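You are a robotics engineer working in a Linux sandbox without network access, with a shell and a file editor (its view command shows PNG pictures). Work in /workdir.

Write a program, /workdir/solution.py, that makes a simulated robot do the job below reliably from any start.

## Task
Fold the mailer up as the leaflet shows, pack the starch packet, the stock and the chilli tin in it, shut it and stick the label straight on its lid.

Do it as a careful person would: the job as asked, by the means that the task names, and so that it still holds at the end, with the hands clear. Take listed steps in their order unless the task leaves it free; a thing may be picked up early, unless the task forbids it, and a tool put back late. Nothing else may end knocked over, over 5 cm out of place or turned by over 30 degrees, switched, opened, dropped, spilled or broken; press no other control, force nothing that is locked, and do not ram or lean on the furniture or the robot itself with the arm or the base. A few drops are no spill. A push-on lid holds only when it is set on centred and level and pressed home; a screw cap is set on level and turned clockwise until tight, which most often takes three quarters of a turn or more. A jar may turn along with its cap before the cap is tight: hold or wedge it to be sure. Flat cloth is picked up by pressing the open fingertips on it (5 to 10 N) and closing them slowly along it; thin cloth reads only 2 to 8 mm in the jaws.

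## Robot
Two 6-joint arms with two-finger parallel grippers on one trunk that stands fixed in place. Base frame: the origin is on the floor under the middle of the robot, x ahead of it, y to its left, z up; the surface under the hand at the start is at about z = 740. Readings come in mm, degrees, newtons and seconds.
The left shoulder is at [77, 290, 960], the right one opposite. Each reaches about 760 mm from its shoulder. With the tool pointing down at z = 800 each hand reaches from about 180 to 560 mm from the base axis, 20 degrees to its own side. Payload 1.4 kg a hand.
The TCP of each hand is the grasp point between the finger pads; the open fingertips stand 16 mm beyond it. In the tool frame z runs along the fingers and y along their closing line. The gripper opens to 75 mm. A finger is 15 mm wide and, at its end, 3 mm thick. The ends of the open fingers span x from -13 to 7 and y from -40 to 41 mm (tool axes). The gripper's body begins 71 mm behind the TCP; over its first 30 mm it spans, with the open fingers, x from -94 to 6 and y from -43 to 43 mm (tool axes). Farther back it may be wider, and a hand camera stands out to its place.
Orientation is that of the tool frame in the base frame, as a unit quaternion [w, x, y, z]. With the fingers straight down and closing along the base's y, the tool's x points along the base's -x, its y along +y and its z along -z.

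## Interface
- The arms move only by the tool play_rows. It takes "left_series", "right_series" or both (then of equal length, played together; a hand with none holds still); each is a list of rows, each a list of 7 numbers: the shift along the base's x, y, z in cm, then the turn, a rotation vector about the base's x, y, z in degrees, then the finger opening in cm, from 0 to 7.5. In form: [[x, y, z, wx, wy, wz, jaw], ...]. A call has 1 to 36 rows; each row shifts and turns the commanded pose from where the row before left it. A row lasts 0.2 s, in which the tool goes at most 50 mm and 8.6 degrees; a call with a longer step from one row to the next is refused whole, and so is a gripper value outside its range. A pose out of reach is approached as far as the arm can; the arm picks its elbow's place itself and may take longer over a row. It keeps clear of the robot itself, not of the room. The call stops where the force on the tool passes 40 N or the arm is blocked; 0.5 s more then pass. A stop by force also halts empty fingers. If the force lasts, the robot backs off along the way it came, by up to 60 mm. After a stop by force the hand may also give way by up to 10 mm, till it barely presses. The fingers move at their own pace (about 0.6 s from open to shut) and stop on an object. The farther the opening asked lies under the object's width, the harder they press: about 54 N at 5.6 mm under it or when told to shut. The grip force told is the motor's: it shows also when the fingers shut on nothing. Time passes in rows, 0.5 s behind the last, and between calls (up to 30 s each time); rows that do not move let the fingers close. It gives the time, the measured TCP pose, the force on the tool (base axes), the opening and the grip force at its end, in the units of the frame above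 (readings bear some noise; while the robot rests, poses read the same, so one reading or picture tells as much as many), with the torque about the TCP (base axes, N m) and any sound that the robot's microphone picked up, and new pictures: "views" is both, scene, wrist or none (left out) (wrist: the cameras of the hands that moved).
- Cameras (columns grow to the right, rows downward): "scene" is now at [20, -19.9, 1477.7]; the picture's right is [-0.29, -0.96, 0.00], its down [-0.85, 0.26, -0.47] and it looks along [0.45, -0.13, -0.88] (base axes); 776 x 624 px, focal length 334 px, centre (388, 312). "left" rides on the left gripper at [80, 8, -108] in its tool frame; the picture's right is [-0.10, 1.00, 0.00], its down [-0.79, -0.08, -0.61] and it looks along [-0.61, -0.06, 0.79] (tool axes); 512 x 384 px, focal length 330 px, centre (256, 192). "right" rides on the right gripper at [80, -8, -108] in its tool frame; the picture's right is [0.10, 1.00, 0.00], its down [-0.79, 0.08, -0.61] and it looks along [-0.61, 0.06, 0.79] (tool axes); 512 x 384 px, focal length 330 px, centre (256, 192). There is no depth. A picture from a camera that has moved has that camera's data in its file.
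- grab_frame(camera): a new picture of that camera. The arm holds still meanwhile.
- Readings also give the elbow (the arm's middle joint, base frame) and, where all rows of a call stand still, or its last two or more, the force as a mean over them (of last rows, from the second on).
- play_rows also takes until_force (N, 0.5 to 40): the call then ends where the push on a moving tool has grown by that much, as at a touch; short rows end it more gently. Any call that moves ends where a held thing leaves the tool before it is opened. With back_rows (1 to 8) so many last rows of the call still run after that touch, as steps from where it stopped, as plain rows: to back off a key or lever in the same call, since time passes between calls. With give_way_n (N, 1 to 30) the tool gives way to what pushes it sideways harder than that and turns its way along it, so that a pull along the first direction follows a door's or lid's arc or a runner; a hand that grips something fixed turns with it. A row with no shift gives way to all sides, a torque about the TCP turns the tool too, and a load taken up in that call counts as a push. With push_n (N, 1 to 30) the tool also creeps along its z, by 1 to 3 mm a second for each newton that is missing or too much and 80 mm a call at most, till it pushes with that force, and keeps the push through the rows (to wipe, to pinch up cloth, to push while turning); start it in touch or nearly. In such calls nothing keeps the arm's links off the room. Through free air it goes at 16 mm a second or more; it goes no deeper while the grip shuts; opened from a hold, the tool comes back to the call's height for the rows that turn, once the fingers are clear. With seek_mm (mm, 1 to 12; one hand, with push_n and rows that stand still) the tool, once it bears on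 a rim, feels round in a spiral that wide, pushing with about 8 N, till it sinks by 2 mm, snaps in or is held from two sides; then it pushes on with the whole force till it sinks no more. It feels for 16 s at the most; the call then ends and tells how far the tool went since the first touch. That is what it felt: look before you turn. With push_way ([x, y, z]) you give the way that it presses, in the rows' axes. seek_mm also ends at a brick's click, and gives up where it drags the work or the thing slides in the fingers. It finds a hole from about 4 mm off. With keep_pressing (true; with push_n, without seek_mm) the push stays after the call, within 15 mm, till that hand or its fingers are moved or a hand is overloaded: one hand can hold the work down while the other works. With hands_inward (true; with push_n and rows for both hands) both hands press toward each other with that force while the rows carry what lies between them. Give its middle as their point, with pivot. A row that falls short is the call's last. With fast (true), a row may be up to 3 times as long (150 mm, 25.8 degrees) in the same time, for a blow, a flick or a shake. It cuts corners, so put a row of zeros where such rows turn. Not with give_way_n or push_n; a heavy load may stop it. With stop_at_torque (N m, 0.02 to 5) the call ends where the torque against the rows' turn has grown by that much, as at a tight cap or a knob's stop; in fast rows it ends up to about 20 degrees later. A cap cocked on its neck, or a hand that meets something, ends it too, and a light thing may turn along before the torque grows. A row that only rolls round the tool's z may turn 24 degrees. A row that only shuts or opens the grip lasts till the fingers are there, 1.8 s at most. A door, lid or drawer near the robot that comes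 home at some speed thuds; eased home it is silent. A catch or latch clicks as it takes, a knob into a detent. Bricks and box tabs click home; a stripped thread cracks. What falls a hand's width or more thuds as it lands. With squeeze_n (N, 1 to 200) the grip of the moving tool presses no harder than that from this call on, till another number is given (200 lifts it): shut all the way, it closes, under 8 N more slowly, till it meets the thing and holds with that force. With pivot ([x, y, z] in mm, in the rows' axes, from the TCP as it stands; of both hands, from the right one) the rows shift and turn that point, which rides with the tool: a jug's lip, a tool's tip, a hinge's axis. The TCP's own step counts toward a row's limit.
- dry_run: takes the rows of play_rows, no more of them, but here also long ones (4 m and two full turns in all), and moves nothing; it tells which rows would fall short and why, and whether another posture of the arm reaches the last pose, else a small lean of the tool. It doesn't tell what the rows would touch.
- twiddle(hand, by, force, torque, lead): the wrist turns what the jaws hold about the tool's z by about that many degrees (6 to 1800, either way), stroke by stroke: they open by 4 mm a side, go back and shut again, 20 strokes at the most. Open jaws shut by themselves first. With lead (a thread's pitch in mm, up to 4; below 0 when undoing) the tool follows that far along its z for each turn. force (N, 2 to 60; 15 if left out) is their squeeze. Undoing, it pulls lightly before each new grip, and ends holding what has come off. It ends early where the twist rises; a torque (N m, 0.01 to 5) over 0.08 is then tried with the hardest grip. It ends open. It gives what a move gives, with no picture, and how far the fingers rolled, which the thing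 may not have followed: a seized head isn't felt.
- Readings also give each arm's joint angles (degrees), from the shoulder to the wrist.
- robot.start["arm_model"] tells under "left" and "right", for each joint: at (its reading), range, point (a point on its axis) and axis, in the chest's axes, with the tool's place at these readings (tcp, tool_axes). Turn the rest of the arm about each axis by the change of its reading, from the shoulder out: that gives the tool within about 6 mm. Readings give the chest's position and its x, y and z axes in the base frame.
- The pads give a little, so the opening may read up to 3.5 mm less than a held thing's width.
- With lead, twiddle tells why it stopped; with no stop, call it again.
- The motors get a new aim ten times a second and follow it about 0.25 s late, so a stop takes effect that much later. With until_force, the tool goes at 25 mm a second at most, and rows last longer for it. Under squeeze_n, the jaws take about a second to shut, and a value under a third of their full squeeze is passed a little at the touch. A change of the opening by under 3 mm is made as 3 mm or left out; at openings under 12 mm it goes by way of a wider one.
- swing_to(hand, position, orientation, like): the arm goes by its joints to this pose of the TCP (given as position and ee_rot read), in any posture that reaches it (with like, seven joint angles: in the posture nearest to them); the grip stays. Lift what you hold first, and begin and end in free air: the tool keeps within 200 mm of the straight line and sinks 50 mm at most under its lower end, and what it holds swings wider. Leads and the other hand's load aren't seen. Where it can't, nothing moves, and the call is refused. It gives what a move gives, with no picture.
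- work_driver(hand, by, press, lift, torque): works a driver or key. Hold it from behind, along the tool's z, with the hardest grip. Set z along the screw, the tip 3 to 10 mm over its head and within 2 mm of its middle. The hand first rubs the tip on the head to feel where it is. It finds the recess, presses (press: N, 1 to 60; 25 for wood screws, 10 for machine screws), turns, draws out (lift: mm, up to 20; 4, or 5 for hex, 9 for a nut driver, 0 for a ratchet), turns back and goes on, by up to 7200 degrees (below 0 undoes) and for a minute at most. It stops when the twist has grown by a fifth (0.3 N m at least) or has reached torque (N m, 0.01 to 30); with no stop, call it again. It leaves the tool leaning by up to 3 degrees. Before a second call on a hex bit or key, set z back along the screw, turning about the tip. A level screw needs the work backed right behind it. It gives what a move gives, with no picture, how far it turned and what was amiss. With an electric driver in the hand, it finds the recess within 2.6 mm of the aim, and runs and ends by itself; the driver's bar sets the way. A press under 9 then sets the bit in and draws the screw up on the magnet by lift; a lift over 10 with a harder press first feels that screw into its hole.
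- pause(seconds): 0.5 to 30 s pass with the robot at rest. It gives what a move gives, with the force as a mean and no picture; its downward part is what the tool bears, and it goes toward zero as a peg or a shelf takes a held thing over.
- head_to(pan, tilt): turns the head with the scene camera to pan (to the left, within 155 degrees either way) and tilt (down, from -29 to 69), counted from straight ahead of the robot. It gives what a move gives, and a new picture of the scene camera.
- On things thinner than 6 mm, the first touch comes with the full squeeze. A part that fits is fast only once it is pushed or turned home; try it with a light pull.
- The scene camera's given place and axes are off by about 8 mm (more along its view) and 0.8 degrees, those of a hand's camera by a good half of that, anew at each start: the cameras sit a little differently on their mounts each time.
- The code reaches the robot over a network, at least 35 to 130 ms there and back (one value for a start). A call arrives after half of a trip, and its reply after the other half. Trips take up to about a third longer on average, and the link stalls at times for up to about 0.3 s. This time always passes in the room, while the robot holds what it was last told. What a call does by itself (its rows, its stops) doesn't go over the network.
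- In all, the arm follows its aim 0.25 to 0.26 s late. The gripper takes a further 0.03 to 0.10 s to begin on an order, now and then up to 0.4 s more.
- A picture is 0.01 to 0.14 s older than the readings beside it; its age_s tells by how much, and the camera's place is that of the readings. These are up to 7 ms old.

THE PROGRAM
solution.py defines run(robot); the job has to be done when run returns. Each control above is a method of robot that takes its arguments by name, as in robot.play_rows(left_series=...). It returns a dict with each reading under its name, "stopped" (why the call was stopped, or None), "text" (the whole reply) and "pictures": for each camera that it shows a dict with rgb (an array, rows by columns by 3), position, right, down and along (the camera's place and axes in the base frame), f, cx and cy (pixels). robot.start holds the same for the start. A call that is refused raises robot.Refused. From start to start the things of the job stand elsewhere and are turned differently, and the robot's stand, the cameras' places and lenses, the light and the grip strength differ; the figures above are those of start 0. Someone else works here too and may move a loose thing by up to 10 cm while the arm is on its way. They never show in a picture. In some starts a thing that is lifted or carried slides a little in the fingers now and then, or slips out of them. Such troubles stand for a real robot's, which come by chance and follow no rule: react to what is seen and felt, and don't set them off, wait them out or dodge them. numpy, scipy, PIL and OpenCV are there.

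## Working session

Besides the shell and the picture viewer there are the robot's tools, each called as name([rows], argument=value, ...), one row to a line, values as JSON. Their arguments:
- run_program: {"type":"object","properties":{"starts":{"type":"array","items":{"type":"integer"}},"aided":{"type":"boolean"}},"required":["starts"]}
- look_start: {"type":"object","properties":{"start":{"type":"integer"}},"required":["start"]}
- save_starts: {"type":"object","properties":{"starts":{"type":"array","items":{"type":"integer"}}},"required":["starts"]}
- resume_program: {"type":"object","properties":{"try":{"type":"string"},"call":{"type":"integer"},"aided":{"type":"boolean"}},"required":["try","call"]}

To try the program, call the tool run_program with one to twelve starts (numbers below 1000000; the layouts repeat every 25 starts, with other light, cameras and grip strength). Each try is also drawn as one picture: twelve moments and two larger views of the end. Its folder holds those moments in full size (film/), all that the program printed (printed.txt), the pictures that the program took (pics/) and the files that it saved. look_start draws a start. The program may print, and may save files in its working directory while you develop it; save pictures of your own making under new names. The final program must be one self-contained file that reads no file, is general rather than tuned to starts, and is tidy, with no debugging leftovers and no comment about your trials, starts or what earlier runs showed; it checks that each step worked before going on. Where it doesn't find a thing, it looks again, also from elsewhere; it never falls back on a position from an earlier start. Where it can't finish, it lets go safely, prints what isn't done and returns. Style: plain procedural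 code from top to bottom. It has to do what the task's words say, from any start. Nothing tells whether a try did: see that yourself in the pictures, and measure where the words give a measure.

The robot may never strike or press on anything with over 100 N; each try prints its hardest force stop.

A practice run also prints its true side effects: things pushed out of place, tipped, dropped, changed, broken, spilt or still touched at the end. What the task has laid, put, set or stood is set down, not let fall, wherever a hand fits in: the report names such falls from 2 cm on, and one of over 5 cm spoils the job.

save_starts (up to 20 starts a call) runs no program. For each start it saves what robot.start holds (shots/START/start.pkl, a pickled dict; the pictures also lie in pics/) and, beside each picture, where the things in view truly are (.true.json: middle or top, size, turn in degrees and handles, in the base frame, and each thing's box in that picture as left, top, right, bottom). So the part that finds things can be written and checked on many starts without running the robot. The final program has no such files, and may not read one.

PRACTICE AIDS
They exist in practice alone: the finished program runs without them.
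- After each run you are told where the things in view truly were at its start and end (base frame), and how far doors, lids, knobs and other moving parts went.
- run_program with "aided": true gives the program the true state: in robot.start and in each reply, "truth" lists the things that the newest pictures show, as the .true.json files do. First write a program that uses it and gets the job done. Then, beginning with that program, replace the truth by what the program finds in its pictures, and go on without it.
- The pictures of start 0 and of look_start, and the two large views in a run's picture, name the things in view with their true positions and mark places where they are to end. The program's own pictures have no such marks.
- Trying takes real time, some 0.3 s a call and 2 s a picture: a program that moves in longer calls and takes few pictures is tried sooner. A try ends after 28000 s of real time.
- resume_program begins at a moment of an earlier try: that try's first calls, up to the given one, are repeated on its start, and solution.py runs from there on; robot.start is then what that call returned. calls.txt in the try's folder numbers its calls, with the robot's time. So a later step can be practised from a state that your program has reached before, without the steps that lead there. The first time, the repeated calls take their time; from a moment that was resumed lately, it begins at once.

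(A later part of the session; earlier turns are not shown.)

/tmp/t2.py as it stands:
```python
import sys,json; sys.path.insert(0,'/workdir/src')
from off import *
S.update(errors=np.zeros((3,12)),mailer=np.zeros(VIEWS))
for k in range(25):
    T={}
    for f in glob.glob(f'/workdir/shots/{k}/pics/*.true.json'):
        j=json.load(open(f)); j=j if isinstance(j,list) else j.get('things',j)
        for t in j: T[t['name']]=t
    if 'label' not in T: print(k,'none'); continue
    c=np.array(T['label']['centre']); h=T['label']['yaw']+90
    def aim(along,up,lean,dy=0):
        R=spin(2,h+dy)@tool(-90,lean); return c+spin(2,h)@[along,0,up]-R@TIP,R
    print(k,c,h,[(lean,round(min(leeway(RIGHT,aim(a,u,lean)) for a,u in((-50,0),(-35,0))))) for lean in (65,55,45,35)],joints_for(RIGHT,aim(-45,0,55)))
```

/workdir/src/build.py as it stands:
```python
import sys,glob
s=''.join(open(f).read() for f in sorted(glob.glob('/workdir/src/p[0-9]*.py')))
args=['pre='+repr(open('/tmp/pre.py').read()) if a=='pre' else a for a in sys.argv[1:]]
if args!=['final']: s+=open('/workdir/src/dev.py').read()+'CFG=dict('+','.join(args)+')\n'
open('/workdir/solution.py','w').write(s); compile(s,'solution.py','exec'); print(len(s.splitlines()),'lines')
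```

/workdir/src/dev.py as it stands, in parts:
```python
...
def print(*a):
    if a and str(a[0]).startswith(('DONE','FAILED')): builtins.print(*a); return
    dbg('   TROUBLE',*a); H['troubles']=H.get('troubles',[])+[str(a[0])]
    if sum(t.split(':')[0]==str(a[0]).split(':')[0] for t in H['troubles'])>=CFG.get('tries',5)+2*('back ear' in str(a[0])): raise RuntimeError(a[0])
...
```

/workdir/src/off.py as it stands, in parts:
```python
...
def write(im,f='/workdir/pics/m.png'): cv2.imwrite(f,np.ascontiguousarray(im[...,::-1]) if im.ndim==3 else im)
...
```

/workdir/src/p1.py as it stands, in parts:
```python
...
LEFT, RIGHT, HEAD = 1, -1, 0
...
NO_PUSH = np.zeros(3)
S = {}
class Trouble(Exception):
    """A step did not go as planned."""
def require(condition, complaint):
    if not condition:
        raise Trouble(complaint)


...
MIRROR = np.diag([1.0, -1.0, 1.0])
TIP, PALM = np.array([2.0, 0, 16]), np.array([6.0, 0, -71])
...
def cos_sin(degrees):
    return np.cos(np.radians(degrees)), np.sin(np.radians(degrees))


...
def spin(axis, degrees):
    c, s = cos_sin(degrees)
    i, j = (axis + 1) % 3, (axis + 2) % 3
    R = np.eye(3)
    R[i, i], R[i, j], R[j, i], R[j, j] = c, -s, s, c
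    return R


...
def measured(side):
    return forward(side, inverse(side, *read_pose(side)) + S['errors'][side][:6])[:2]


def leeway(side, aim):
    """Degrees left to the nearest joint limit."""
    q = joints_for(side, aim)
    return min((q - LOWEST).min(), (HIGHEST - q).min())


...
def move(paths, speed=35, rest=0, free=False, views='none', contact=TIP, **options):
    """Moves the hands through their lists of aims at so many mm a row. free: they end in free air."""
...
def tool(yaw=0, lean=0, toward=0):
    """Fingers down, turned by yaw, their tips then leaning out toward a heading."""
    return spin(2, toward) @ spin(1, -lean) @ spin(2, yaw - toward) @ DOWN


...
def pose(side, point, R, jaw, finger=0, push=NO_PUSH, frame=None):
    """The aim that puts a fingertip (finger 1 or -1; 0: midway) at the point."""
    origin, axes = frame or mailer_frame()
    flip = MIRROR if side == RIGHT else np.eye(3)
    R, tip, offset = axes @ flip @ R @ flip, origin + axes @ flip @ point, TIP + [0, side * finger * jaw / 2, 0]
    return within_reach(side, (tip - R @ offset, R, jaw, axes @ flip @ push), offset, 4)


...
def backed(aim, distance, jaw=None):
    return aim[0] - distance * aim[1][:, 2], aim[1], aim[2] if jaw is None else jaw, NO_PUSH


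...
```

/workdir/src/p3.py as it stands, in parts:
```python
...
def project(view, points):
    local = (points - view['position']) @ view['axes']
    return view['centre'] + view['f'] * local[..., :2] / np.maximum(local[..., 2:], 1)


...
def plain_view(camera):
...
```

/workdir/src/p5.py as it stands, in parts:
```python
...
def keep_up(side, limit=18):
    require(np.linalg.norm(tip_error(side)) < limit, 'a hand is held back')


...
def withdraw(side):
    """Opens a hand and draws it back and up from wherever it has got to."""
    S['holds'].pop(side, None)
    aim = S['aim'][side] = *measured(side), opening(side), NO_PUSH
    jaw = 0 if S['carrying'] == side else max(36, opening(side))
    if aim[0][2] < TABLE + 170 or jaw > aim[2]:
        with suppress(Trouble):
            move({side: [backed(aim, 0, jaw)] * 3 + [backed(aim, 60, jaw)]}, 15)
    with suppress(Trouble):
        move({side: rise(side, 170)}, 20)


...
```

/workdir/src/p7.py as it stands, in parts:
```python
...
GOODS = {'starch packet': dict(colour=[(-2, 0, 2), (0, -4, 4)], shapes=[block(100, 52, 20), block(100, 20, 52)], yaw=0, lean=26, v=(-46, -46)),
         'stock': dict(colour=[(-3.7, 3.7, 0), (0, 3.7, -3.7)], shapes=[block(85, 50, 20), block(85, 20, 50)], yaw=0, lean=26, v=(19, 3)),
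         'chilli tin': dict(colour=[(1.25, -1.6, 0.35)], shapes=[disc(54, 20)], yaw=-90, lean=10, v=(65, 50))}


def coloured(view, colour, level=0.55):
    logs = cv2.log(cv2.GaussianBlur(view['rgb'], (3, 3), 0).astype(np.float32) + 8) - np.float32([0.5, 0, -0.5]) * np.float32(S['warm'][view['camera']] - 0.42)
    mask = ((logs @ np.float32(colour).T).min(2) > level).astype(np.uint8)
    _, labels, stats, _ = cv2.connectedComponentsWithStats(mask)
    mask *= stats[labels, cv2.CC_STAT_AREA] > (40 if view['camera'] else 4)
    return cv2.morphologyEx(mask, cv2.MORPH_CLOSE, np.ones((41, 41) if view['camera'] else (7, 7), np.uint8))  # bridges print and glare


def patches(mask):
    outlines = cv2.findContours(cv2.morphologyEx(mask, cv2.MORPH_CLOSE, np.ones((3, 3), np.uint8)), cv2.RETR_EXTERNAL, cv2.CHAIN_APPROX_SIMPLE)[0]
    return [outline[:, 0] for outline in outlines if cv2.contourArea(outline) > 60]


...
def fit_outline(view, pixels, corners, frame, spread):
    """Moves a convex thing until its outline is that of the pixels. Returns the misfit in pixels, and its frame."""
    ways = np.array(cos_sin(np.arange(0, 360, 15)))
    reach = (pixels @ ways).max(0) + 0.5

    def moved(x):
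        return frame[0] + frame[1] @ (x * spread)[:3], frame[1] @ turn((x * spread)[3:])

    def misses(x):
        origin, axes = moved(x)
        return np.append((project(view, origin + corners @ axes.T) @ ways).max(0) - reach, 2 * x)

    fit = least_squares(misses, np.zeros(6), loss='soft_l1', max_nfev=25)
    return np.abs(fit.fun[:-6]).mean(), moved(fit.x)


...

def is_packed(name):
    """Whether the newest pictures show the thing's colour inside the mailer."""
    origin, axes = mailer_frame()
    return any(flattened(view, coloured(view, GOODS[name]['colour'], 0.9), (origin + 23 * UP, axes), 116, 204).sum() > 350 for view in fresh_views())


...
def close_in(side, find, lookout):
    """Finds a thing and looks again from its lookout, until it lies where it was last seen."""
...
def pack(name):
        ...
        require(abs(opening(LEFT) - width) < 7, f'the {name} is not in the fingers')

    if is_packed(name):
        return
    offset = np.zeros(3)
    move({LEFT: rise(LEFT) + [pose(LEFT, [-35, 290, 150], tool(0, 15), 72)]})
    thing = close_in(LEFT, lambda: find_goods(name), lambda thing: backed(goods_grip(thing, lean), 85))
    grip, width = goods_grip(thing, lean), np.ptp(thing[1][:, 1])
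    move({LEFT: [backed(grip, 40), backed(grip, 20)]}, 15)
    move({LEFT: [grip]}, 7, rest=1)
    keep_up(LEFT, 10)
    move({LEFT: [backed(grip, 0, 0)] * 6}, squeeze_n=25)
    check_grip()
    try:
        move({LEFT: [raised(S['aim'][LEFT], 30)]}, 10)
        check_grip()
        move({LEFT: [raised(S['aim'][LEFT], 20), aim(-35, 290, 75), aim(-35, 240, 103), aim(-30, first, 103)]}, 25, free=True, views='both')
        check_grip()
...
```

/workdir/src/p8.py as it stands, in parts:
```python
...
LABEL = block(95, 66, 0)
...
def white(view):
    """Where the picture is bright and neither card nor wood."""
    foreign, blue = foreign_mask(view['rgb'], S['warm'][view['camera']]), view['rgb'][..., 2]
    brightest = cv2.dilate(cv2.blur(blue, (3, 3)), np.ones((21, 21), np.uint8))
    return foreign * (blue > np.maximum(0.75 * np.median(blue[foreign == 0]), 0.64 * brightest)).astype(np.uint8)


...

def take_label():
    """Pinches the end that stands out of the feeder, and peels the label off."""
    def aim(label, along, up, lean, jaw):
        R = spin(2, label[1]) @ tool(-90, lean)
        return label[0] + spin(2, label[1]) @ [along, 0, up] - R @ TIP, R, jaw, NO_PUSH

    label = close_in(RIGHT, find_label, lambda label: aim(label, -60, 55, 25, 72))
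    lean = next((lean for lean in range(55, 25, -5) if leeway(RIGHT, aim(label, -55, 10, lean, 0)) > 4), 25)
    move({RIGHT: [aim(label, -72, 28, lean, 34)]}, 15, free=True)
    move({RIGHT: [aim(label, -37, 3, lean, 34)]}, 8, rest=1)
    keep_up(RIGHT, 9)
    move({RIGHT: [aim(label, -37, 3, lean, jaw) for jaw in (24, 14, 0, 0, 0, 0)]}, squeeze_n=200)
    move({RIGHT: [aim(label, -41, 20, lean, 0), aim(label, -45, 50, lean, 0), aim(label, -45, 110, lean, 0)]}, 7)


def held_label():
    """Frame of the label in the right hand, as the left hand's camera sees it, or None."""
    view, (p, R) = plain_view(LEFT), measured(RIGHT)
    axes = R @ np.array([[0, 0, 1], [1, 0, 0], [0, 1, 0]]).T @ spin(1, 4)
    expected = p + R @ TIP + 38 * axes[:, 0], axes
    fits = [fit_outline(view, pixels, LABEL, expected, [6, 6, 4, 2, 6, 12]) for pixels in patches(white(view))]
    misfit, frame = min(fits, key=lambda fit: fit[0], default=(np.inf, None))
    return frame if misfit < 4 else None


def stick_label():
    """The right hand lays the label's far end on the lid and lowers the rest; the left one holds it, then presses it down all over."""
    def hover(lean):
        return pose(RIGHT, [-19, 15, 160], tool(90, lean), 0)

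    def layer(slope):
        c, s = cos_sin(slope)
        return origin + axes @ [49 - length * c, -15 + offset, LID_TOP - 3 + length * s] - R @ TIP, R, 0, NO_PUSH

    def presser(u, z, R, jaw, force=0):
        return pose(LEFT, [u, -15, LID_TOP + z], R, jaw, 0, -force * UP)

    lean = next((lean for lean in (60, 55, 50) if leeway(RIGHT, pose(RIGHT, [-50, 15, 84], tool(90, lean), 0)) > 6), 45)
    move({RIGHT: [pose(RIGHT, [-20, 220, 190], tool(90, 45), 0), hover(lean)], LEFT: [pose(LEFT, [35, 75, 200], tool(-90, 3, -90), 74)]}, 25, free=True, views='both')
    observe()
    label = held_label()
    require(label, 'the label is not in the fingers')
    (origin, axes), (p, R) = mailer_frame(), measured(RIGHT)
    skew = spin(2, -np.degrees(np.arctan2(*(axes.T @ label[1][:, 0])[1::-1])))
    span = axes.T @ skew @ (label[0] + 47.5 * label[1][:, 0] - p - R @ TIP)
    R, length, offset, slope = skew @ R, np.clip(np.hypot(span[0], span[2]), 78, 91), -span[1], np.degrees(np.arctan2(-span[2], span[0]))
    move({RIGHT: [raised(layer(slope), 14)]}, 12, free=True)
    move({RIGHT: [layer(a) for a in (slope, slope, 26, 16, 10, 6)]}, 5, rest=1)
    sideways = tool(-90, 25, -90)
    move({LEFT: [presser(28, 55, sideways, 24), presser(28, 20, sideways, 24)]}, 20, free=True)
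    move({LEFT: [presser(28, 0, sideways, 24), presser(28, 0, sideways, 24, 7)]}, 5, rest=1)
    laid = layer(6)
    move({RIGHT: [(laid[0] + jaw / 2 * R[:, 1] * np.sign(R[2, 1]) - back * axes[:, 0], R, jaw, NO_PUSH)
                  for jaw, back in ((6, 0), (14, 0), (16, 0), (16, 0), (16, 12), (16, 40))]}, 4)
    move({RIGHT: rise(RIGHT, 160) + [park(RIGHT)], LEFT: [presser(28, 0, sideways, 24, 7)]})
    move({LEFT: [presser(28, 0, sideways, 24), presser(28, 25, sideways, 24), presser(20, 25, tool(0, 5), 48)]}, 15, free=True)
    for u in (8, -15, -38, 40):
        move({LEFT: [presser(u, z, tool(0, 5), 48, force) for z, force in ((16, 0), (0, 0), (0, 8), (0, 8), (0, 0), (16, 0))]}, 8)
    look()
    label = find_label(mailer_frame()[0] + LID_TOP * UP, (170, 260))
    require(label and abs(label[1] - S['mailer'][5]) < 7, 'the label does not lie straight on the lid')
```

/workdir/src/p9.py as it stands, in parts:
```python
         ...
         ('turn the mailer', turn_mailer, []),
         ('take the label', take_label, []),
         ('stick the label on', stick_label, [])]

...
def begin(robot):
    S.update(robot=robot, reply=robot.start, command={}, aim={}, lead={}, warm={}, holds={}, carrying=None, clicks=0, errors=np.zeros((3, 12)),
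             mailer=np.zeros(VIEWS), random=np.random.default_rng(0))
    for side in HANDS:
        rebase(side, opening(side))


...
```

```bash
cd /workdir && sed -i 's/^    print(k,c,h,.*/    if min(leeway(RIGHT,aim(a,0,55)) for a in(-50,-35))<6: print(k,c,h,[(lean,[round(leeway(RIGHT,aim(-42,0,lean,dy))) for dy in (0,8,16,24)]) for lean in (55,50,45,40)])/' /tmp/t2.py && python3 /tmp/t2.py
```

```text
3 [ 405. -308.  815.] 4.0 [(55, [0, 5, 10, 17]), (50, [3, 8, 13, 19]), (45, [7, 11, 16, 22]), (40, [12, 16, 20, 25])]
5 [ 375. -459.  815.] -18.0 [(55, [4, 9, 15, 22]), (50, [7, 12, 17, 24]), (45, [11, 15, 21, 27]), (40, [15, 19, 24, 30])]
6 [ 415. -334.  815.] 7.0 [(55, [7, 13, 19, 26]), (50, [10, 15, 22, 28]), (45, [14, 19, 25, 31]), (40, [18, 23, 28, 33])]
12 [ 334. -302.  815.] 3.0 [(55, [-15, -9, -2, 5]), (50, [-11, -6, 0, 7]), (45, [-6, -2, 3, 9]), (40, [-2, 2, 7, 12])]
16 [ 351. -449.  815.] -26.0 [(55, [-6, -2, 3, 10]), (50, [-3, 1, 6, 12]), (45, [2, 5, 10, 15]), (40, [6, 10, 14, 19])]
18 [ 349. -400.  815.] 2.0 [(55, [6, 13, 21, 29]), (50, [9, 15, 22, 30]), (45, [11, 17, 24, 30]), (40, [15, 20, 26, 32])]
19 [ 409. -362.  815.] -11.0 [(55, [-1, 2, 7, 13]), (50, [2, 6, 10, 15]), (45, [6, 10, 14, 19]), (40, [11, 14, 18, 22])]
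21 [ 344. -311.  815.] 17.0 [(55, [1, 9, 16, 24]), (50, [4, 10, 17, 25]), (45, [7, 13, 19, 25]), (40, [10, 15, 21, 26])]
```

```bash
cd /workdir && python3 - <<'E'
import re
def sub(f,a,b,n=1):
    s=open(f).read(); assert s.count(a)==n,(f,a,s.count(a))
    open(f,'w').write(s.replace(a,b))
s=open('src/p8.py').read()
i,j=s.index('def take_label'),s.index('def stick_label')
s=s[:i]+'''def take_label():
    """Pinches the end that stands out of the feeder, aslant where the elbow needs it, and peels the label off."""
    def aim(label, along, up, jaw, lean, slant=0):
        R = spin(2, label[1] + slant) @ tool(-90, lean)
        return label[0] + spin(2, label[1]) @ [along, 0, up] - R @ (TIP - [0, jaw / 2, 0]), R, jaw, NO_PUSH

    label = close_in(RIGHT, find_label, lambda label: aim(label, -92, 40, 72, 25))
    way = next((way for way in ((55, 0), (50, 0), (45, 0), (45, 8), (42, 14)) if leeway(RIGHT, aim(label, -45, 0, 0, *way)) > 4), (38, 14))
    c, s = cos_sin(way[0])
    depth = 5 + 12.5 * c / s
    jaw = (depth + 14) / s
    move({RIGHT: [aim(label, -80, 14, jaw, *way), aim(label, -66, -depth, jaw, *way)]}, 15, free=True)
    move({RIGHT: [aim(label, -35, -depth, jaw, *way)]}, 8, rest=1)
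    keep_up(RIGHT, 9)
    move({RIGHT: [aim(label, -35, 2 - share * depth, share * jaw, *way) for share in (0.8, 0.6, 0.4, 0, 0, 0, 0)]}, squeeze_n=200)
    S['label'] = np.array([[0, 1, 0], [0, 0, 1], [1, 0, 0]]) @ spin(2, -way[1])
    move({RIGHT: [aim(label, along, up, 0, *way) for along, up in ((-39, 20), (-43, 50), (-43, 110))]}, 7)


def held_label():
    """Frame of the label in the right hand, as the left hand's camera sees it, or None."""
    view, (p, R) = plain_view(LEFT), measured(RIGHT)
    axes = R @ S['label'] @ spin(1, 4)
    expected = p + R @ TIP + 36 * axes[:, 0], axes
    fits = [fit_outline(view, pixels, LABEL, expected, [6, 6, 4, 2, 6, 12]) for pixels in patches(white(view))]
    misfit, frame = min(fits, key=lambda fit: fit[0], default=(np.inf, None))
    return frame if misfit < 4 else None


'''+s[j:]
open('src/p8.py','w').write(s)
sub('src/p8.py','''    def hover(lean):
        return pose(RIGHT, [-19, 15, 160], tool(90, lean), 0)
''','''    def hover(u, v, z, slope):
        return pose(RIGHT, [u, v, z], MIRROR @ spin(1, slope) @ S['label'].T @ MIRROR, 0)
''')
sub('src/p8.py','''    lean = next((lean for lean in (60, 55, 50) if leeway(RIGHT, pose(RIGHT, [-50, 15, 84], tool(90, lean), 0)) > 6), 45)
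    move({RIGHT: [pose(RIGHT, [-20, 220, 190], tool(90, 45), 0), hover(lean)], LEFT:''','''    if S['label'] is None:
        take_label()
    slope = next((slope for slope in (30, 35, 40) if leeway(RIGHT, hover(-50, 15, 84, slope)) > 6), 45) + 25 * abs(S['label'][0, 0])
    move({RIGHT: [hover(-20, 220, 190, 45), hover(-19, 15, 160, slope)], LEFT:''')
sub('src/p8.py','''    require(label, 'the label is not in the fingers')
''','''    if not label:
        S['label'] = None
        raise Trouble('the label is not in the fingers')
''')
sub('src/p8.py','''    laid = layer(6)
''','''    laid, S['label'] = layer(6), None
''')
sub('src/p9.py',"carrying=None","label=None")
sub('src/p9.py',"         ('take the label', take_label, []),\n","")
sub('src/p5.py',"0 if S['carrying'] == side else","0 if side == RIGHT and S['label'] is not None else")
sub('src/p7.py','''def is_packed(name):''','''def still_there(name, thing):
    """Whether the hand's camera shows the thing within the outline that it had."""
    view, ((origin, axes), corners) = plain_view(LEFT), thing
    outline = cv2.convexHull(project(view, origin + corners @ axes.T).astype(np.float32))[:, 0]
    return any(((pixels @ WAYS).max(0) - (outline @ WAYS).max(0)).max() < 25 and cv2.contourArea(pixels) > 0.3 * cv2.contourArea(outline)
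               for pixels in patches(coloured(view, GOODS[name]['colour'])))


def is_packed(name):''')
sub('src/p7.py','''    ways = np.array(cos_sin(np.arange(0, 360, 15)))
    reach = (pixels @ ways).max(0) + 0.5
''','''    reach = (pixels @ WAYS).max(0) + 0.5
''')
sub('src/p7.py',"@ ways).max(0) - reach","@ WAYS).max(0) - reach")
sub('src/p7.py','''def coloured(view''','''WAYS = np.array(cos_sin(np.arange(0, 360, 15)))


def coloured(view''')
sub('src/p7.py',"v=(65, 50))}\n\n\nWAYS","v=(65, 50))}\nWAYS")
sub('src/p7.py','''    move({LEFT: [backed(grip, 40), backed(grip, 20)]}, 15)
''','''    move({LEFT: [backed(grip, 40), backed(grip, 24)]}, 15, rest=1, views='wrist')
    require(still_there(name, thing), f'the {name} has been moved')
''')
E
python3 - <<'E'
import numpy as np
print(np.array([[0, 0, 1], [1, 0, 0], [0, 1, 0]]).T)
E
sed -n '/^def stick_label/,$p' src/p8.py | head -30
python3 src/build.py override=False tries=3
```

```text
[[0 1 0]
 [0 0 1]
 [1 0 0]]
def stick_label():
    """The right hand lays the label's far end on the lid and lowers the rest; the left one holds it, then presses it down all over."""
    def hover(u, v, z, slope):
        return pose(RIGHT, [u, v, z], MIRROR @ spin(1, slope) @ S['label'].T @ MIRROR, 0)

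    def layer(slope):
        c, s = cos_sin(slope)
        return origin + axes @ [49 - length * c, -15 + offset, LID_TOP - 3 + length * s] - R @ TIP, R, 0, NO_PUSH

    def presser(u, z, R, jaw, force=0):
        return pose(LEFT, [u, -15, LID_TOP + z], R, jaw, 0, -force * UP)

    if S['label'] is None:
        take_label()
    slope = next((slope for slope in (30, 35, 40) if leeway(RIGHT, hover(-50, 15, 84, slope)) > 6), 45) + 25 * abs(S['label'][0, 0])
    move({RIGHT: [hover(-20, 220, 190, 45), hover(-19, 15, 160, slope)], LEFT: [pose(LEFT, [35, 75, 200], tool(-90, 3, -90), 74)]}, 25, free=True, views='both')
    observe()
    label = held_label()
    if not label:
        S['label'] = None
        raise Trouble('the label is not in the fingers')
    (origin, axes), (p, R) = mailer_frame(), measured(RIGHT)
    skew = spin(2, -np.degrees(np.arctan2(*(axes.T @ label[1][:, 0])[1::-1])))
    span = axes.T @ skew @ (label[0] + 47.5 * label[1][:, 0] - p - R @ TIP)
    R, length, offset, slope = skew @ R, np.clip(np.hypot(span[0], span[2]), 78, 91), -span[1], np.degrees(np.arctan2(-span[2], span[0]))
    move({RIGHT: [raised(layer(slope), 14)]}, 12, free=True)
    move({RIGHT: [layer(a) for a in (slope, slope, 26, 16, 10, 6)]}, 5, rest=1)
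    sideways = tool(-90, 25, -90)
    move({LEFT: [presser(28, 55, sideways, 24), presser(28, 20, sideways, 24)]}, 20, free=True)
    move({LEFT: [presser(28, 0, sideways, 24), presser(28, 0, sideways, 24, 7)]}, 5, rest=1)
1786 lines
```

run_program(starts=[100,102,104,105,109,112,113,114,116,119,121,124], aided=true)

```text
start 100: the program ran to its end; ended at 910 s after 334 calls; force stops 1, the hardest at 40 N; side effects: none; picture: runs/083_start100/film.png
truly, at the start (base frame, mm): mailer middle [338.0, -129.0, 741.0], turned -72.0 degrees; starch packet middle [336.0, 230.0, 754.0], turned -79.0 degrees; mailer inside top [342.0, -128.0, 743.0], turned -72.0 degrees; stock middle [425.0, 241.0, 754.0], turned -79.0 degrees; chilli tin middle [246.0, 218.0, 754.0], turned -82.0 degrees; label middle [290.0, -497.0, 815.0], turned -88.0 degrees; mailer left inner wall middle [268.0, 89.0, 741.0], turned to 0.0 degrees (shut 90.0, open 0.0); mailer left wall top middle [280.0, 51.0, 741.0], turned to 0.0 degrees (shut 90.0, open 0.0); mailer front wall middle [245.0, -159.0, 741.0], turned to 0.0 degrees (shut 90.0, open 0.0); mailer left outer wall middle [292.0, 13.0, 741.0], turned to 0.0 degrees (shut 90.0, open 0.0); mailer right front ear middle [288.0, -290.0, 741.0], turned to -0.0 degrees (shut 90.0, open 0.0); mailer left front ear middle [204.0, -28.0, 741.0], turned to -0.0 degrees (shut 90.0, open 0.0); mailer left back ear middle [388.0, 31.0, 741.0], turned to 0.0 degrees (shut 90.0, open 0.0); mailer right outer wall middle [384.0, -272.0, 741.0], turned to 0.0 degrees (shut 90.0, open 0.0); white goods tray middle [333.0, 229.0, 747.0], turned -82.0 degrees; mailer back wall middle [431.0, -99.0, 741.0], turned to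 -0.0 degrees (shut 90.0, open 0.0)
truly, at the end (base frame, mm): mailer middle [380.0, -18.0, 741.0], turned -73.0 degrees; label middle [377.0, -28.0, 814.0], turned -58.0 degrees; mailer left wall top middle [348.0, 88.0, 815.0], turned to 88.9 degrees (shut 90.0, open 0.0); mailer left front ear middle [315.0, 78.0, 777.0], turned to 89.6 degrees (shut 90.0, open 0.0); mailer left outer wall middle [347.0, 91.0, 778.0], turned to 89.6 degrees (shut 90.0, open 0.0); mailer left lid wing middle [353.0, 74.0, 785.0], turned to 103.0 degrees (shut 90.0, open 0.0); white goods tray middle [332.0, 235.0, 747.0], turned -83.0 degrees; mailer lid middle [380.0, -17.0, 812.0], turned to 91.2 degrees (shut 90.0, open 0.0); mailer right wall top middle [413.0, -123.0, 815.0], turned to 90.1 degrees (shut 90.0, open 0.0); mailer front wall middle [321.0, -36.0, 778.0], turned to 89.3 degrees (shut 90.0, open 0.0); mailer tuck flap middle [324.0, -35.0, 777.0], turned to 88.5 degrees (shut 90.0, open 0.0); mailer right front ear middle [380.0, -133.0, 777.0], turned to 89.6 degrees (shut 90.0, open 0.0); mailer right outer wall middle [414.0, -126.0, 778.0], turned to 89.6 degrees (shut 90.0, open 0.0); mailer right lid wing middle [410.0, -111.0, 785.0], turned to 98.3 degrees (shut 90.0, open 0.0); mailer right inner wall middle [412.0, -119.0, 779.0], turned to 89.4 degrees (shut 90.0, open 0.0); mailer back wall middle [438.0, 0.0, 778.0], turned to 91.0 degrees (shut 90.0, open 0.0)
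truly, parts that move: mailer left inner wall turns from 90 (shut) to 0 (open) degrees: 0 at the start, -3.8 to 110.5 on the way, 90.4 at the end; mailer left wall top turns from 90 (shut) to 0 (open) degrees: 0 at the start, -4.4 to 94.1 on the way, 88.9 at the end; mailer front wall turns from 90 (shut) to 0 (open) degrees: 0 at the start, 0 to 161.3 on the way, 89.3 at the end; mailer left outer wall turns from 90 (shut) to 0 (open) degrees: 0 at the start, -11.3 to 90.3 on the way, 89.6 at the end; mailer right front ear turns from 90 (shut) to 0 (open) degrees: -0 at the start, -77.3 to 163.6 on the way, 89.6 at the end; mailer left front ear turns from 90 (shut) to 0 (open) degrees: -0 at the start, -77.3 to 164.8 on the way, 89.6 at the end; mailer left back ear turns from 90 (shut) to 0 (open) degrees: 0 at the start, 0 to 172 on the way, 89.5 at the end; mailer right outer wall turns from 90 (shut) to 0 (open) degrees: 0 at the start, -0.1 to 90.4 on the way, 89.6 at the end
FAILED stick the label on: RuntimeError('stick the label on: the thing is not to be seen')

start 102: the program ran to its end; ended at 908 s after 321 calls; force stops 0; side effects: none; picture: runs/083_start102/film.png
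truly, at the start (base frame, mm): mailer middle [405.0, -50.0, 741.0], turned -97.0 degrees; starch packet middle [488.0, 336.0, 754.0], turned -97.0 degrees; mailer inside top [409.0, -51.0, 743.0], turned -97.0 degrees; stock middle [575.0, 320.0, 754.0], turned -97.0 degrees; chilli tin middle [398.0, 352.0, 754.0], turned -100.0 degrees; label middle [483.0, -454.0, 815.0], turned -75.0 degrees; mailer right inner wall middle [376.0, -277.0, 741.0], turned to 0.0 degrees (shut 90.0, open 0.0); label feeder middle [517.0, -445.0, 777.0], turned -75.0 degrees; mailer right wall top middle [381.0, -239.0, 741.0], turned to 0.0 degrees (shut 90.0, open 0.0); mailer right outer wall middle [386.0, -199.0, 741.0], turned to 0.0 degrees (shut 90.0, open 0.0); mailer right front ear middle [292.0, -174.0, 741.0], turned to -0.0 degrees (shut 90.0, open 0.0); white goods tray middle [485.0, 337.0, 747.0], turned -100.0 degrees; mailer right back ear middle [483.0, -199.0, 741.0], turned to 0.0 degrees (shut 90.0, open 0.0); mailer left inner wall middle [434.0, 177.0, 741.0], turned to 0.0 degrees (shut 90.0, open 0.0)
truly, at the end (base frame, mm): mailer middle [387.0, -16.0, 741.0], turned -67.0 degrees; label middle [386.0, -28.0, 814.0], turned -53.0 degrees; mailer left wall top middle [345.0, 86.0, 815.0], turned to 88.8 degrees (shut 90.0, open 0.0); mailer right wall top middle [430.0, -118.0, 815.0], turned to 89.6 degrees (shut 90.0, open 0.0); mailer right front ear middle [398.0, -131.0, 777.0], turned to 89.6 degrees (shut 90.0, open 0.0); mailer left front ear middle [314.0, 73.0, 777.0], turned to 89.6 degrees (shut 90.0, open 0.0); mailer left outer wall middle [344.0, 89.0, 778.0], turned to 89.6 degrees (shut 90.0, open 0.0); mailer right outer wall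 middle [431.0, -121.0, 778.0], turned to 89.6 degrees (shut 90.0, open 0.0); mailer right lid wing middle [426.0, -106.0, 785.0], turned to 98.3 degrees (shut 90.0, open 0.0); mailer right inner wall middle [428.0, -114.0, 779.0], turned to 89.8 degrees (shut 90.0, open 0.0); mailer left lid wing middle [352.0, 73.0, 785.0], turned to 103.0 degrees (shut 90.0, open 0.0); mailer lid middle [388.0, -16.0, 812.0], turned to 91.2 degrees (shut 90.0, open 0.0); mailer front wall middle [330.0, -40.0, 778.0], turned to 89.3 degrees (shut 90.0, open 0.0); mailer tuck flap middle [333.0, -38.0, 777.0], turned to 88.5 degrees (shut 90.0, open 0.0); label feeder middle [517.0, -445.0, 777.0], turned -75.0 degrees; mailer back wall middle [444.0, 8.0, 778.0], turned to 91.0 degrees (shut 90.0, open 0.0)
truly, parts that move: mailer right inner wall turns from 90 (shut) to 0 (open) degrees: 0 at the start, -1.8 to 108 on the way, 89.8 at the end; mailer right wall top turns from 90 (shut) to 0 (open) degrees: 0 at the start, -2.3 to 98.4 on the way, 89.6 at the end; mailer right outer wall turns from 90 (shut) to 0 (open) degrees: 0 at the start, -0.1 to 90.3 on the way, 89.6 at the end; mailer right front ear turns from 90 (shut) to 0 (open) degrees: -0 at the start, -78.7 to 163.9 on the way, 89.6 at the end; mailer right back ear turns from 90 (shut) to 0 (open) degrees: 0 at the start, -0.1 to 172 on the way, 89.5 at the end; mailer left inner wall turns from 90 (shut) to 0 (open) degrees: 0 at the start, -3.9 to 111.1 on the way, 90.6 at the end; mailer left wall top turns from 90 (shut) to 0 (open) degrees: 0 at the start, -4.6 to 95.9 on the way, 88.8 at the end; mailer left front ear turns from 90 (shut) to 0 (open) degrees: -0 at the start, -78.7 to 162.8 on the way, 89.6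 at the end
FAILED stick the label on: RuntimeError('stick the label on: the label does not lie straight on the lid')

start 104: the program ran to its end; ended at 199 s after 79 calls; force stops 0; side effects: kit box is still touched; picture: runs/083_start104/film.png
truly, at the start (base frame, mm): mailer middle [412.0, -96.0, 741.0], turned -84.0 degrees; starch packet middle [442.0, 284.0, 754.0], turned -105.0 degrees; mailer inside top [416.0, -96.0, 743.0], turned -84.0 degrees; stock middle [526.0, 256.0, 754.0], turned -105.0 degrees; chilli tin middle [356.0, 313.0, 754.0], turned -108.0 degrees; label middle [427.0, -525.0, 815.0], turned -74.0 degrees; mailer front wall middle [315.0, -107.0, 741.0], turned to 0.0 degrees (shut 90.0, open 0.0); mailer right front ear middle [332.0, -244.0, 741.0], turned to -0.0 degrees (shut 90.0, open 0.0); mailer right outer wall middle [429.0, -245.0, 741.0], turned to 0.0 degrees (shut 90.0, open 0.0); mailer left front ear middle [301.0, 30.0, 741.0], turned to -0.0 degrees (shut 90.0, open 0.0); mailer right wall top middle [434.0, -285.0, 741.0], turned to 0.0 degrees (shut 90.0, open 0.0); mailer left outer wall middle [396.0, 53.0, 741.0], turned to 0.0 degrees (shut 90.0, open 0.0); mailer back wall middle [510.0, -85.0, 741.0], turned to -0.0 degrees (shut 90.0, open 0.0); mailer right inner wall middle [438.0, -324.0, 741.0], turned to 0.0 degrees (shut 90.0, open 0.0); mailer right back ear middle [524.0, -222.0, 741.0], turned to 0.0 degrees (shut 90.0, open 0.0); mailer left wall top middle [391.0, 92.0, 741.0], turned to 0.0 degrees (shut 90.0, open 0.0)
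truly, at the end (base frame, mm): mailer middle [365.0, -63.0, 741.0], turned -85.0 degrees; starch packet middle [442.0, 284.0, 754.0], turned -105.0 degrees; mailer inside top [369.0, -63.0, 743.0], turned -85.0 degrees; stock middle [526.0, 256.0, 754.0], turned -105.0 degrees; mailer front wall middle [270.0, -72.0, 756.0], turned to 23.2 degrees (shut 90.0, open 0.0); mailer right outer wall middle [379.0, -212.0, 742.0], turned to 0.5 degrees (shut 90.0, open 0.0); mailer right front ear middle [285.0, -209.0, 756.0], turned to 0.5 degrees (shut 90.0, open 0.0); mailer back wall middle [457.0, -54.0, 762.0], turned to 33.2 degrees (shut 90.0, open 0.0); mailer right wall top middle [383.0, -252.0, 742.0], turned to -0.0 degrees (shut 90.0, open 0.0); mailer left front ear middle [259.0, 65.0, 755.0], turned to 0.1 degrees (shut 90.0, open 0.0); mailer right inner wall middle [386.0, -291.0, 743.0], turned to -0.0 degrees (shut 90.0, open 0.0); mailer left back ear middle [430.0, 54.0, 784.0], turned to 88.1 degrees (shut 90.0, open 0.0); mailer lid middle [537.0, -47.0, 814.0], turned to -0.4 degrees (shut 90.0, open 0.0); mailer left outer wall middle [351.0, 86.0, 741.0], turned to 0.0 degrees (shut 90.0, open 0.0); mailer right lid wing middle [549.0, -176.0, 814.0], turned to 0.0 degrees (shut 90.0, open 0.0); mailer left inner wall middle [343.0, 165.0, 742.0], turned to -0.0 degrees (shut 90.0, open 0.0)
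truly, parts that move: mailer front wall turns from 90 (shut) to 0 (open) degrees: 0 at the start, 0 to 50.7 on the way, 23.2 at the end; mailer right front ear turns from 90 (shut) to 0 (open) degrees: -0 at the start, -0 to 0.5 on the way, 0.5 at the end; mailer right outer wall turns from 90 (shut) to 0 (open) degrees: 0 at the start, 0 to 0.6 on the way, 0.5 at the end; mailer left front ear turns from 90 (shut) to 0 (open) degrees: -0 at the start, -0 to 0.1 on the way, 0.1 at the end; mailer right wall top turns from 90 (shut) to 0 (open) degrees: 0 at the start, 0 to 0 on the way, -0 at the end; mailer left outer wall turns from 90 (shut) to 0 (open) degrees: 0 at the start, -0.3 to 0.1 on the way, 0 at the end; mailer back wall turns from 90 (shut) to 0 (open) degrees: -0 at the start, -0.2 to 92.2 on the way, 33.2 at the end; mailer right inner wall turns from 90 (shut) to 0 (open) degrees: 0 at the start, 0 to 0 on the way, -0 at the end
FAILED raise the front wall: RuntimeError('raise the front wall: a pose is out of reach')

start 105: the program ran to its end; ended at 736 s after 278 calls; force stops 2, the hardest at 40 N; side effects: kit box right back ear is still touched; kit box left inner is still touched; picture: runs/083_start105/film.png
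truly, at the start (base frame, mm): mailer middle [452.0, -178.0, 741.0], turned -30.0 degrees; starch packet middle [394.0, 234.0, 754.0], turned -69.0 degrees; mailer inside top [454.0, -175.0, 743.0], turned -30.0 degrees; stock middle [478.0, 262.0, 754.0], turned -69.0 degrees; chilli tin middle [307.0, 206.0, 754.0], turned -72.0 degrees; label middle [375.0, -459.0, 815.0], turned -108.0 degrees; mailer left front ear middle [284.0, -192.0, 741.0], turned to -0.0 degrees (shut 90.0, open 0.0); mailer left outer wall middle [322.0, -102.0, 741.0], turned to 0.0 degrees (shut 90.0, open 0.0); mailer left wall top middle [288.0, -82.0, 741.0], turned to 0.0 degrees (shut 90.0, open 0.0); mailer left inner wall middle [254.0, -62.0, 741.0], turned to 0.0 degrees (shut 90.0, open 0.0); mailer front wall middle [402.0, -263.0, 741.0], turned to 0.0 degrees (shut 90.0, open 0.0); mailer left back ear middle [382.0, -25.0, 741.0], turned to 0.0 degrees (shut 90.0, open 0.0); mailer left lid wing middle [439.0, 55.0, 741.0], turned to 0.0 degrees (shut 90.0, open 0.0); white goods tray middle [391.0, 233.0, 747.0], turned -72.0 degrees; mailer back wall middle [501.0, -94.0, 741.0], turned to -0.0 degrees (shut 90.0, open 0.0); mailer right front ear middle [521.0, -331.0, 741.0], turned to -0.0 degrees (shut 90.0, open 0.0)
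truly, at the end (base frame, mm): mailer middle [426.0, -129.0, 741.0], turned -95.0 degrees; starch packet middle [389.0, 251.0, 754.0], turned -75.0 degrees; mailer inside top [430.0, -129.0, 743.0], turned -95.0 degrees; chilli tin middle [301.0, 228.0, 754.0], turned -77.0 degrees; label middle [375.0, -459.0, 815.0], turned -108.0 degrees; mailer right back ear middle [449.0, -244.0, 776.0], turned to 85.4 degrees (shut 90.0, open 0.0); mailer left inner wall middle [436.0, -20.0, 814.0], turned to 91.1 degrees (shut 90.0, open 0.0); mailer left wall top middle [439.0, 16.0, 811.0], turned to 25.4 degrees (shut 90.0, open 0.0); mailer right front ear middle [383.0, -237.0, 777.0], turned to 86.7 degrees (shut 90.0, open 0.0); mailer right outer wall middle [413.0, -278.0, 748.0], turned to 10.4 degrees (shut 90.0, open 0.0); mailer left outer wall middle [438.0, 0.0, 774.0], turned to 63.9 degrees (shut 90.0, open 0.0); mailer left lid wing middle [503.0, -6.0, 874.0], turned to -1.3 degrees (shut 90.0, open 0.0); mailer right wall top middle [410.0, -317.0, 755.0], turned to 0.2 degrees (shut 90.0, open 0.0); mailer right lid wing middle [480.0, -264.0, 874.0], turned to 0.2 degrees (shut 90.0, open 0.0); mailer right inner wall middle [406.0, -355.0, 762.0], turned to -0.3 degrees (shut 90.0, open 0.0); mailer back wall middle [487.0, -134.0, 778.0], turned to 91.7 degrees (shut 90.0, open 0.0)
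truly, parts that move: mailer left front ear turns from 90 (shut) to 0 (open) degrees: -0 at the start, -76.9 to 163 on the way, 111.1 at the end; mailer left outer wall turns from 90 (shut) to 0 (open) degrees: 0 at the start, -11.8 to 90 on the way, 63.9 at the end; mailer left wall top turns from 90 (shut) to 0 (open) degrees: 0 at the start, -4.7 to 95.4 on the way, 25.4 at the end; mailer left inner wall turns from 90 (shut) to 0 (open) degrees: 0 at the start, -4 to 112.5 on the way, 91.1 at the end; mailer front wall turns from 90 (shut) to 0 (open) degrees: 0 at the start, 0 to 161.2 on the way, 89.4 at the end; mailer left back ear turns from 90 (shut) to 0 (open) degrees: 0 at the start, 0 to 172 on the way, 108.8 at the end; mailer left lid wing turns from 90 (shut) to 0 (open) degrees: 0 at the start, -3.2 to 3.2 on the way, -1.3 at the end; mailer back wall turns from 90 (shut) to 0 (open) degrees: -0 at the start, -0.4 to 92.2 on the way, 91.7 at the end
FAILED fold the left side wall: RuntimeError('fold the left side wall: a hand is held back')

start 109: the program ran to its end; ended at 671 s after 254 calls; force stops 0; side effects: none; picture: runs/083_start109/film.png
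truly, at the start (base frame, mm): mailer middle [354.0, 17.0, 741.0], turned -91.0 degrees; starch packet middle [410.0, 423.0, 754.0], turned -108.0 degrees; mailer inside top [358.0, 17.0, 743.0], turned -91.0 degrees; stock middle [493.0, 391.0, 754.0], turned -108.0 degrees; chilli tin middle [325.0, 456.0, 754.0], turned -111.0 degrees; label middle [417.0, -340.0, 815.0], turned -78.0 degrees; mailer front wall middle [256.0, 18.0, 741.0], turned to 0.0 degrees (shut 90.0, open 0.0); mailer left inner wall middle [358.0, 246.0, 741.0], turned to 0.0 degrees (shut 90.0, open 0.0); mailer left wall top middle [357.0, 206.0, 741.0], turned to 0.0 degrees (shut 90.0, open 0.0); mailer right front ear middle [255.0, -119.0, 741.0], turned to -0.0 degrees (shut 90.0, open 0.0); mailer left outer wall middle [357.0, 167.0, 741.0], turned to 0.0 degrees (shut 90.0, open 0.0); mailer left front ear middle [260.0, 156.0, 741.0], turned to -0.0 degrees (shut 90.0, open 0.0); mailer right outer wall middle [351.0, -133.0, 741.0], turned to 0.0 degrees (shut 90.0, open 0.0); mailer right wall top middle [350.0, -173.0, 741.0], turned to 0.0 degrees (shut 90.0, open 0.0); mailer left back ear middle [453.0, 152.0, 741.0], turned to 0.0 degrees (shut 90.0, open 0.0); mailer back wall middle [452.0, 15.0, 741.0], turned to -0.0 degrees (shut 90.0, open 0.0)
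truly, at the end (base frame, mm): mailer middle [373.0, -5.0, 741.0], turned -90.0 degrees; starch packet middle [381.0, -66.0, 753.0], turned -180.0 degrees; mailer inside top [377.0, -5.0, 743.0], turned -90.0 degrees; stock middle [381.0, -3.0, 753.0], turned 180.0 degrees; chilli tin middle [325.0, 456.0, 754.0], turned -111.0 degrees; label middle [417.0, -340.0, 815.0], turned -78.0 degrees; mailer right lid wing middle [443.0, -135.0, 874.0], turned to 0.1 degrees (shut 90.0, open 0.0); mailer right wall top middle [372.0, -115.0, 815.0], turned to 89.9 degrees (shut 90.0, open 0.0); mailer right front ear middle [338.0, -115.0, 777.0], turned to 89.5 degrees (shut 90.0, open 0.0); mailer right outer wall middle [372.0, -118.0, 778.0], turned to 89.6 degrees (shut 90.0, open 0.0); mailer right inner wall middle [372.0, -111.0, 779.0], turned to 89.6 degrees (shut 90.0, open 0.0); label feeder middle [452.0, -333.0, 777.0], turned -78.0 degrees; mailer lid middle [444.0, -5.0, 874.0], turned to -6.9 degrees (shut 90.0, open 0.0); mailer tuck flap middle [457.0, -5.0, 966.0], turned to -1.2 degrees (shut 90.0, open 0.0); mailer front wall middle [311.0, -4.0, 778.0], turned to 89.3 degrees (shut 90.0, open 0.0); mailer back wall middle [435.0, -5.0, 778.0], turned to 89.2 degrees (shut 90.0, open 0.0)
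truly, parts that move: mailer front wall turns from 90 (shut) to 0 (open) degrees: 0 at the start, 0 to 161.5 on the way, 89.3 at the end; mailer left inner wall turns from 90 (shut) to 0 (open) degrees: 0 at the start, -3.8 to 110.7 on the way, 90.4 at the end; mailer left wall top turns from 90 (shut) to 0 (open) degrees: 0 at the start, -4.5 to 93.4 on the way, 89 at the end; mailer right front ear turns from 90 (shut) to 0 (open) degrees: -0 at the start, -78.1 to 164.6 on the way, 89.5 at the end; mailer left outer wall turns from 90 (shut) to 0 (open) degrees: 0 at the start, -11.7 to 90.3 on the way, 89.6 at the end; mailer left front ear turns from 90 (shut) to 0 (open) degrees: -0 at the start, -78.1 to 165.1 on the way, 89.5 at the end; mailer right outer wall turns from 90 (shut) to 0 (open) degrees: 0 at the start, -1 to 90.3 on the way, 89.6 at the end; mailer right wall top turns from 90 (shut) to 0 (open) degrees: 0 at the start, -2.5 to 98.2 on the way, 89.9 at the end
FAILED pack the chilli tin: RuntimeError('pack the chilli tin: the thing does not keep its place')

start 112: the program ran to its end; ended at 973 s after 354 calls; force stops 0; side effects: none; picture: runs/083_start112/film.png
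truly, at the start (base frame, mm): mailer middle [379.0, 75.0, 741.0], turned -123.0 degrees; starch packet middle [370.0, 480.0, 754.0], turned -69.0 degrees; mailer inside top [382.0, 73.0, 743.0], turned -123.0 degrees; stock middle [455.0, 507.0, 754.0], turned -69.0 degrees; chilli tin middle [284.0, 452.0, 754.0], turned -72.0 degrees; label middle [334.0, -302.0, 815.0], turned -87.0 degrees; label feeder middle [369.0, -301.0, 777.0], turned -87.0 degrees; mailer right lid wing middle [472.0, -139.0, 741.0], turned to 0.0 degrees (shut 90.0, open 0.0); mailer right back ear middle [386.0, -93.0, 741.0], turned to 0.0 degrees (shut 90.0, open 0.0); white goods tray middle [368.0, 479.0, 747.0], turned -72.0 degrees; mailer right inner wall middle [255.0, -117.0, 741.0], turned to 0.0 degrees (shut 90.0, open 0.0); mailer right wall top middle [276.0, -84.0, 741.0], turned to 0.0 degrees (shut 90.0, open 0.0); mailer right outer wall middle [298.0, -51.0, 741.0], turned to 0.0 degrees (shut 90.0, open 0.0); mailer lid middle [542.0, -30.0, 741.0], turned to -0.0 degrees (shut 90.0, open 0.0); mailer left front ear middle [372.0, 243.0, 741.0], turned to -0.0 degrees (shut 90.0, open 0.0); mailer tuck flap middle [620.0, -80.0, 741.0], turned to -0.0 degrees (shut 90.0, open 0.0)
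truly, at the end (base frame, mm): mailer middle [396.0, -16.0, 741.0], turned -69.0 degrees; label middle [380.0, -18.0, 814.0], turned -68.0 degrees; mailer left wall top middle [356.0, 87.0, 815.0], turned to 88.5 degrees (shut 90.0, open 0.0); mailer right wall top middle [436.0, -119.0, 815.0], turned to 89.9 degrees (shut 90.0, open 0.0); label feeder middle [369.0, -301.0, 777.0], turned -87.0 degrees; mailer left front ear middle [325.0, 74.0, 777.0], turned to 89.6 degrees (shut 90.0, open 0.0); mailer left outer wall middle [355.0, 90.0, 778.0], turned to 89.6 degrees (shut 90.0, open 0.0); mailer right front ear middle [404.0, -131.0, 777.0], turned to 89.6 degrees (shut 90.0, open 0.0); mailer right outer wall middle [437.0, -122.0, 778.0], turned to 89.6 degrees (shut 90.0, open 0.0); mailer left lid wing middle [363.0, 73.0, 786.0], turned to 103.1 degrees (shut 90.0, open 0.0); mailer right inner wall middle [434.0, -116.0, 779.0], turned to 89.6 degrees (shut 90.0, open 0.0); mailer right lid wing middle [432.0, -107.0, 785.0], turned to 98.4 degrees (shut 90.0, open 0.0); mailer lid middle [396.0, -16.0, 812.0], turned to 91.2 degrees (shut 90.0, open 0.0); mailer front wall middle [338.0, -39.0, 778.0], turned to 89.3 degrees (shut 90.0, open 0.0); mailer tuck flap middle [341.0, -38.0, 777.0], turned to 88.5 degrees (shut 90.0, open 0.0); mailer back wall middle [453.0, 6.0, 778.0], turned to 91.0 degrees (shut 90.0, open 0.0)
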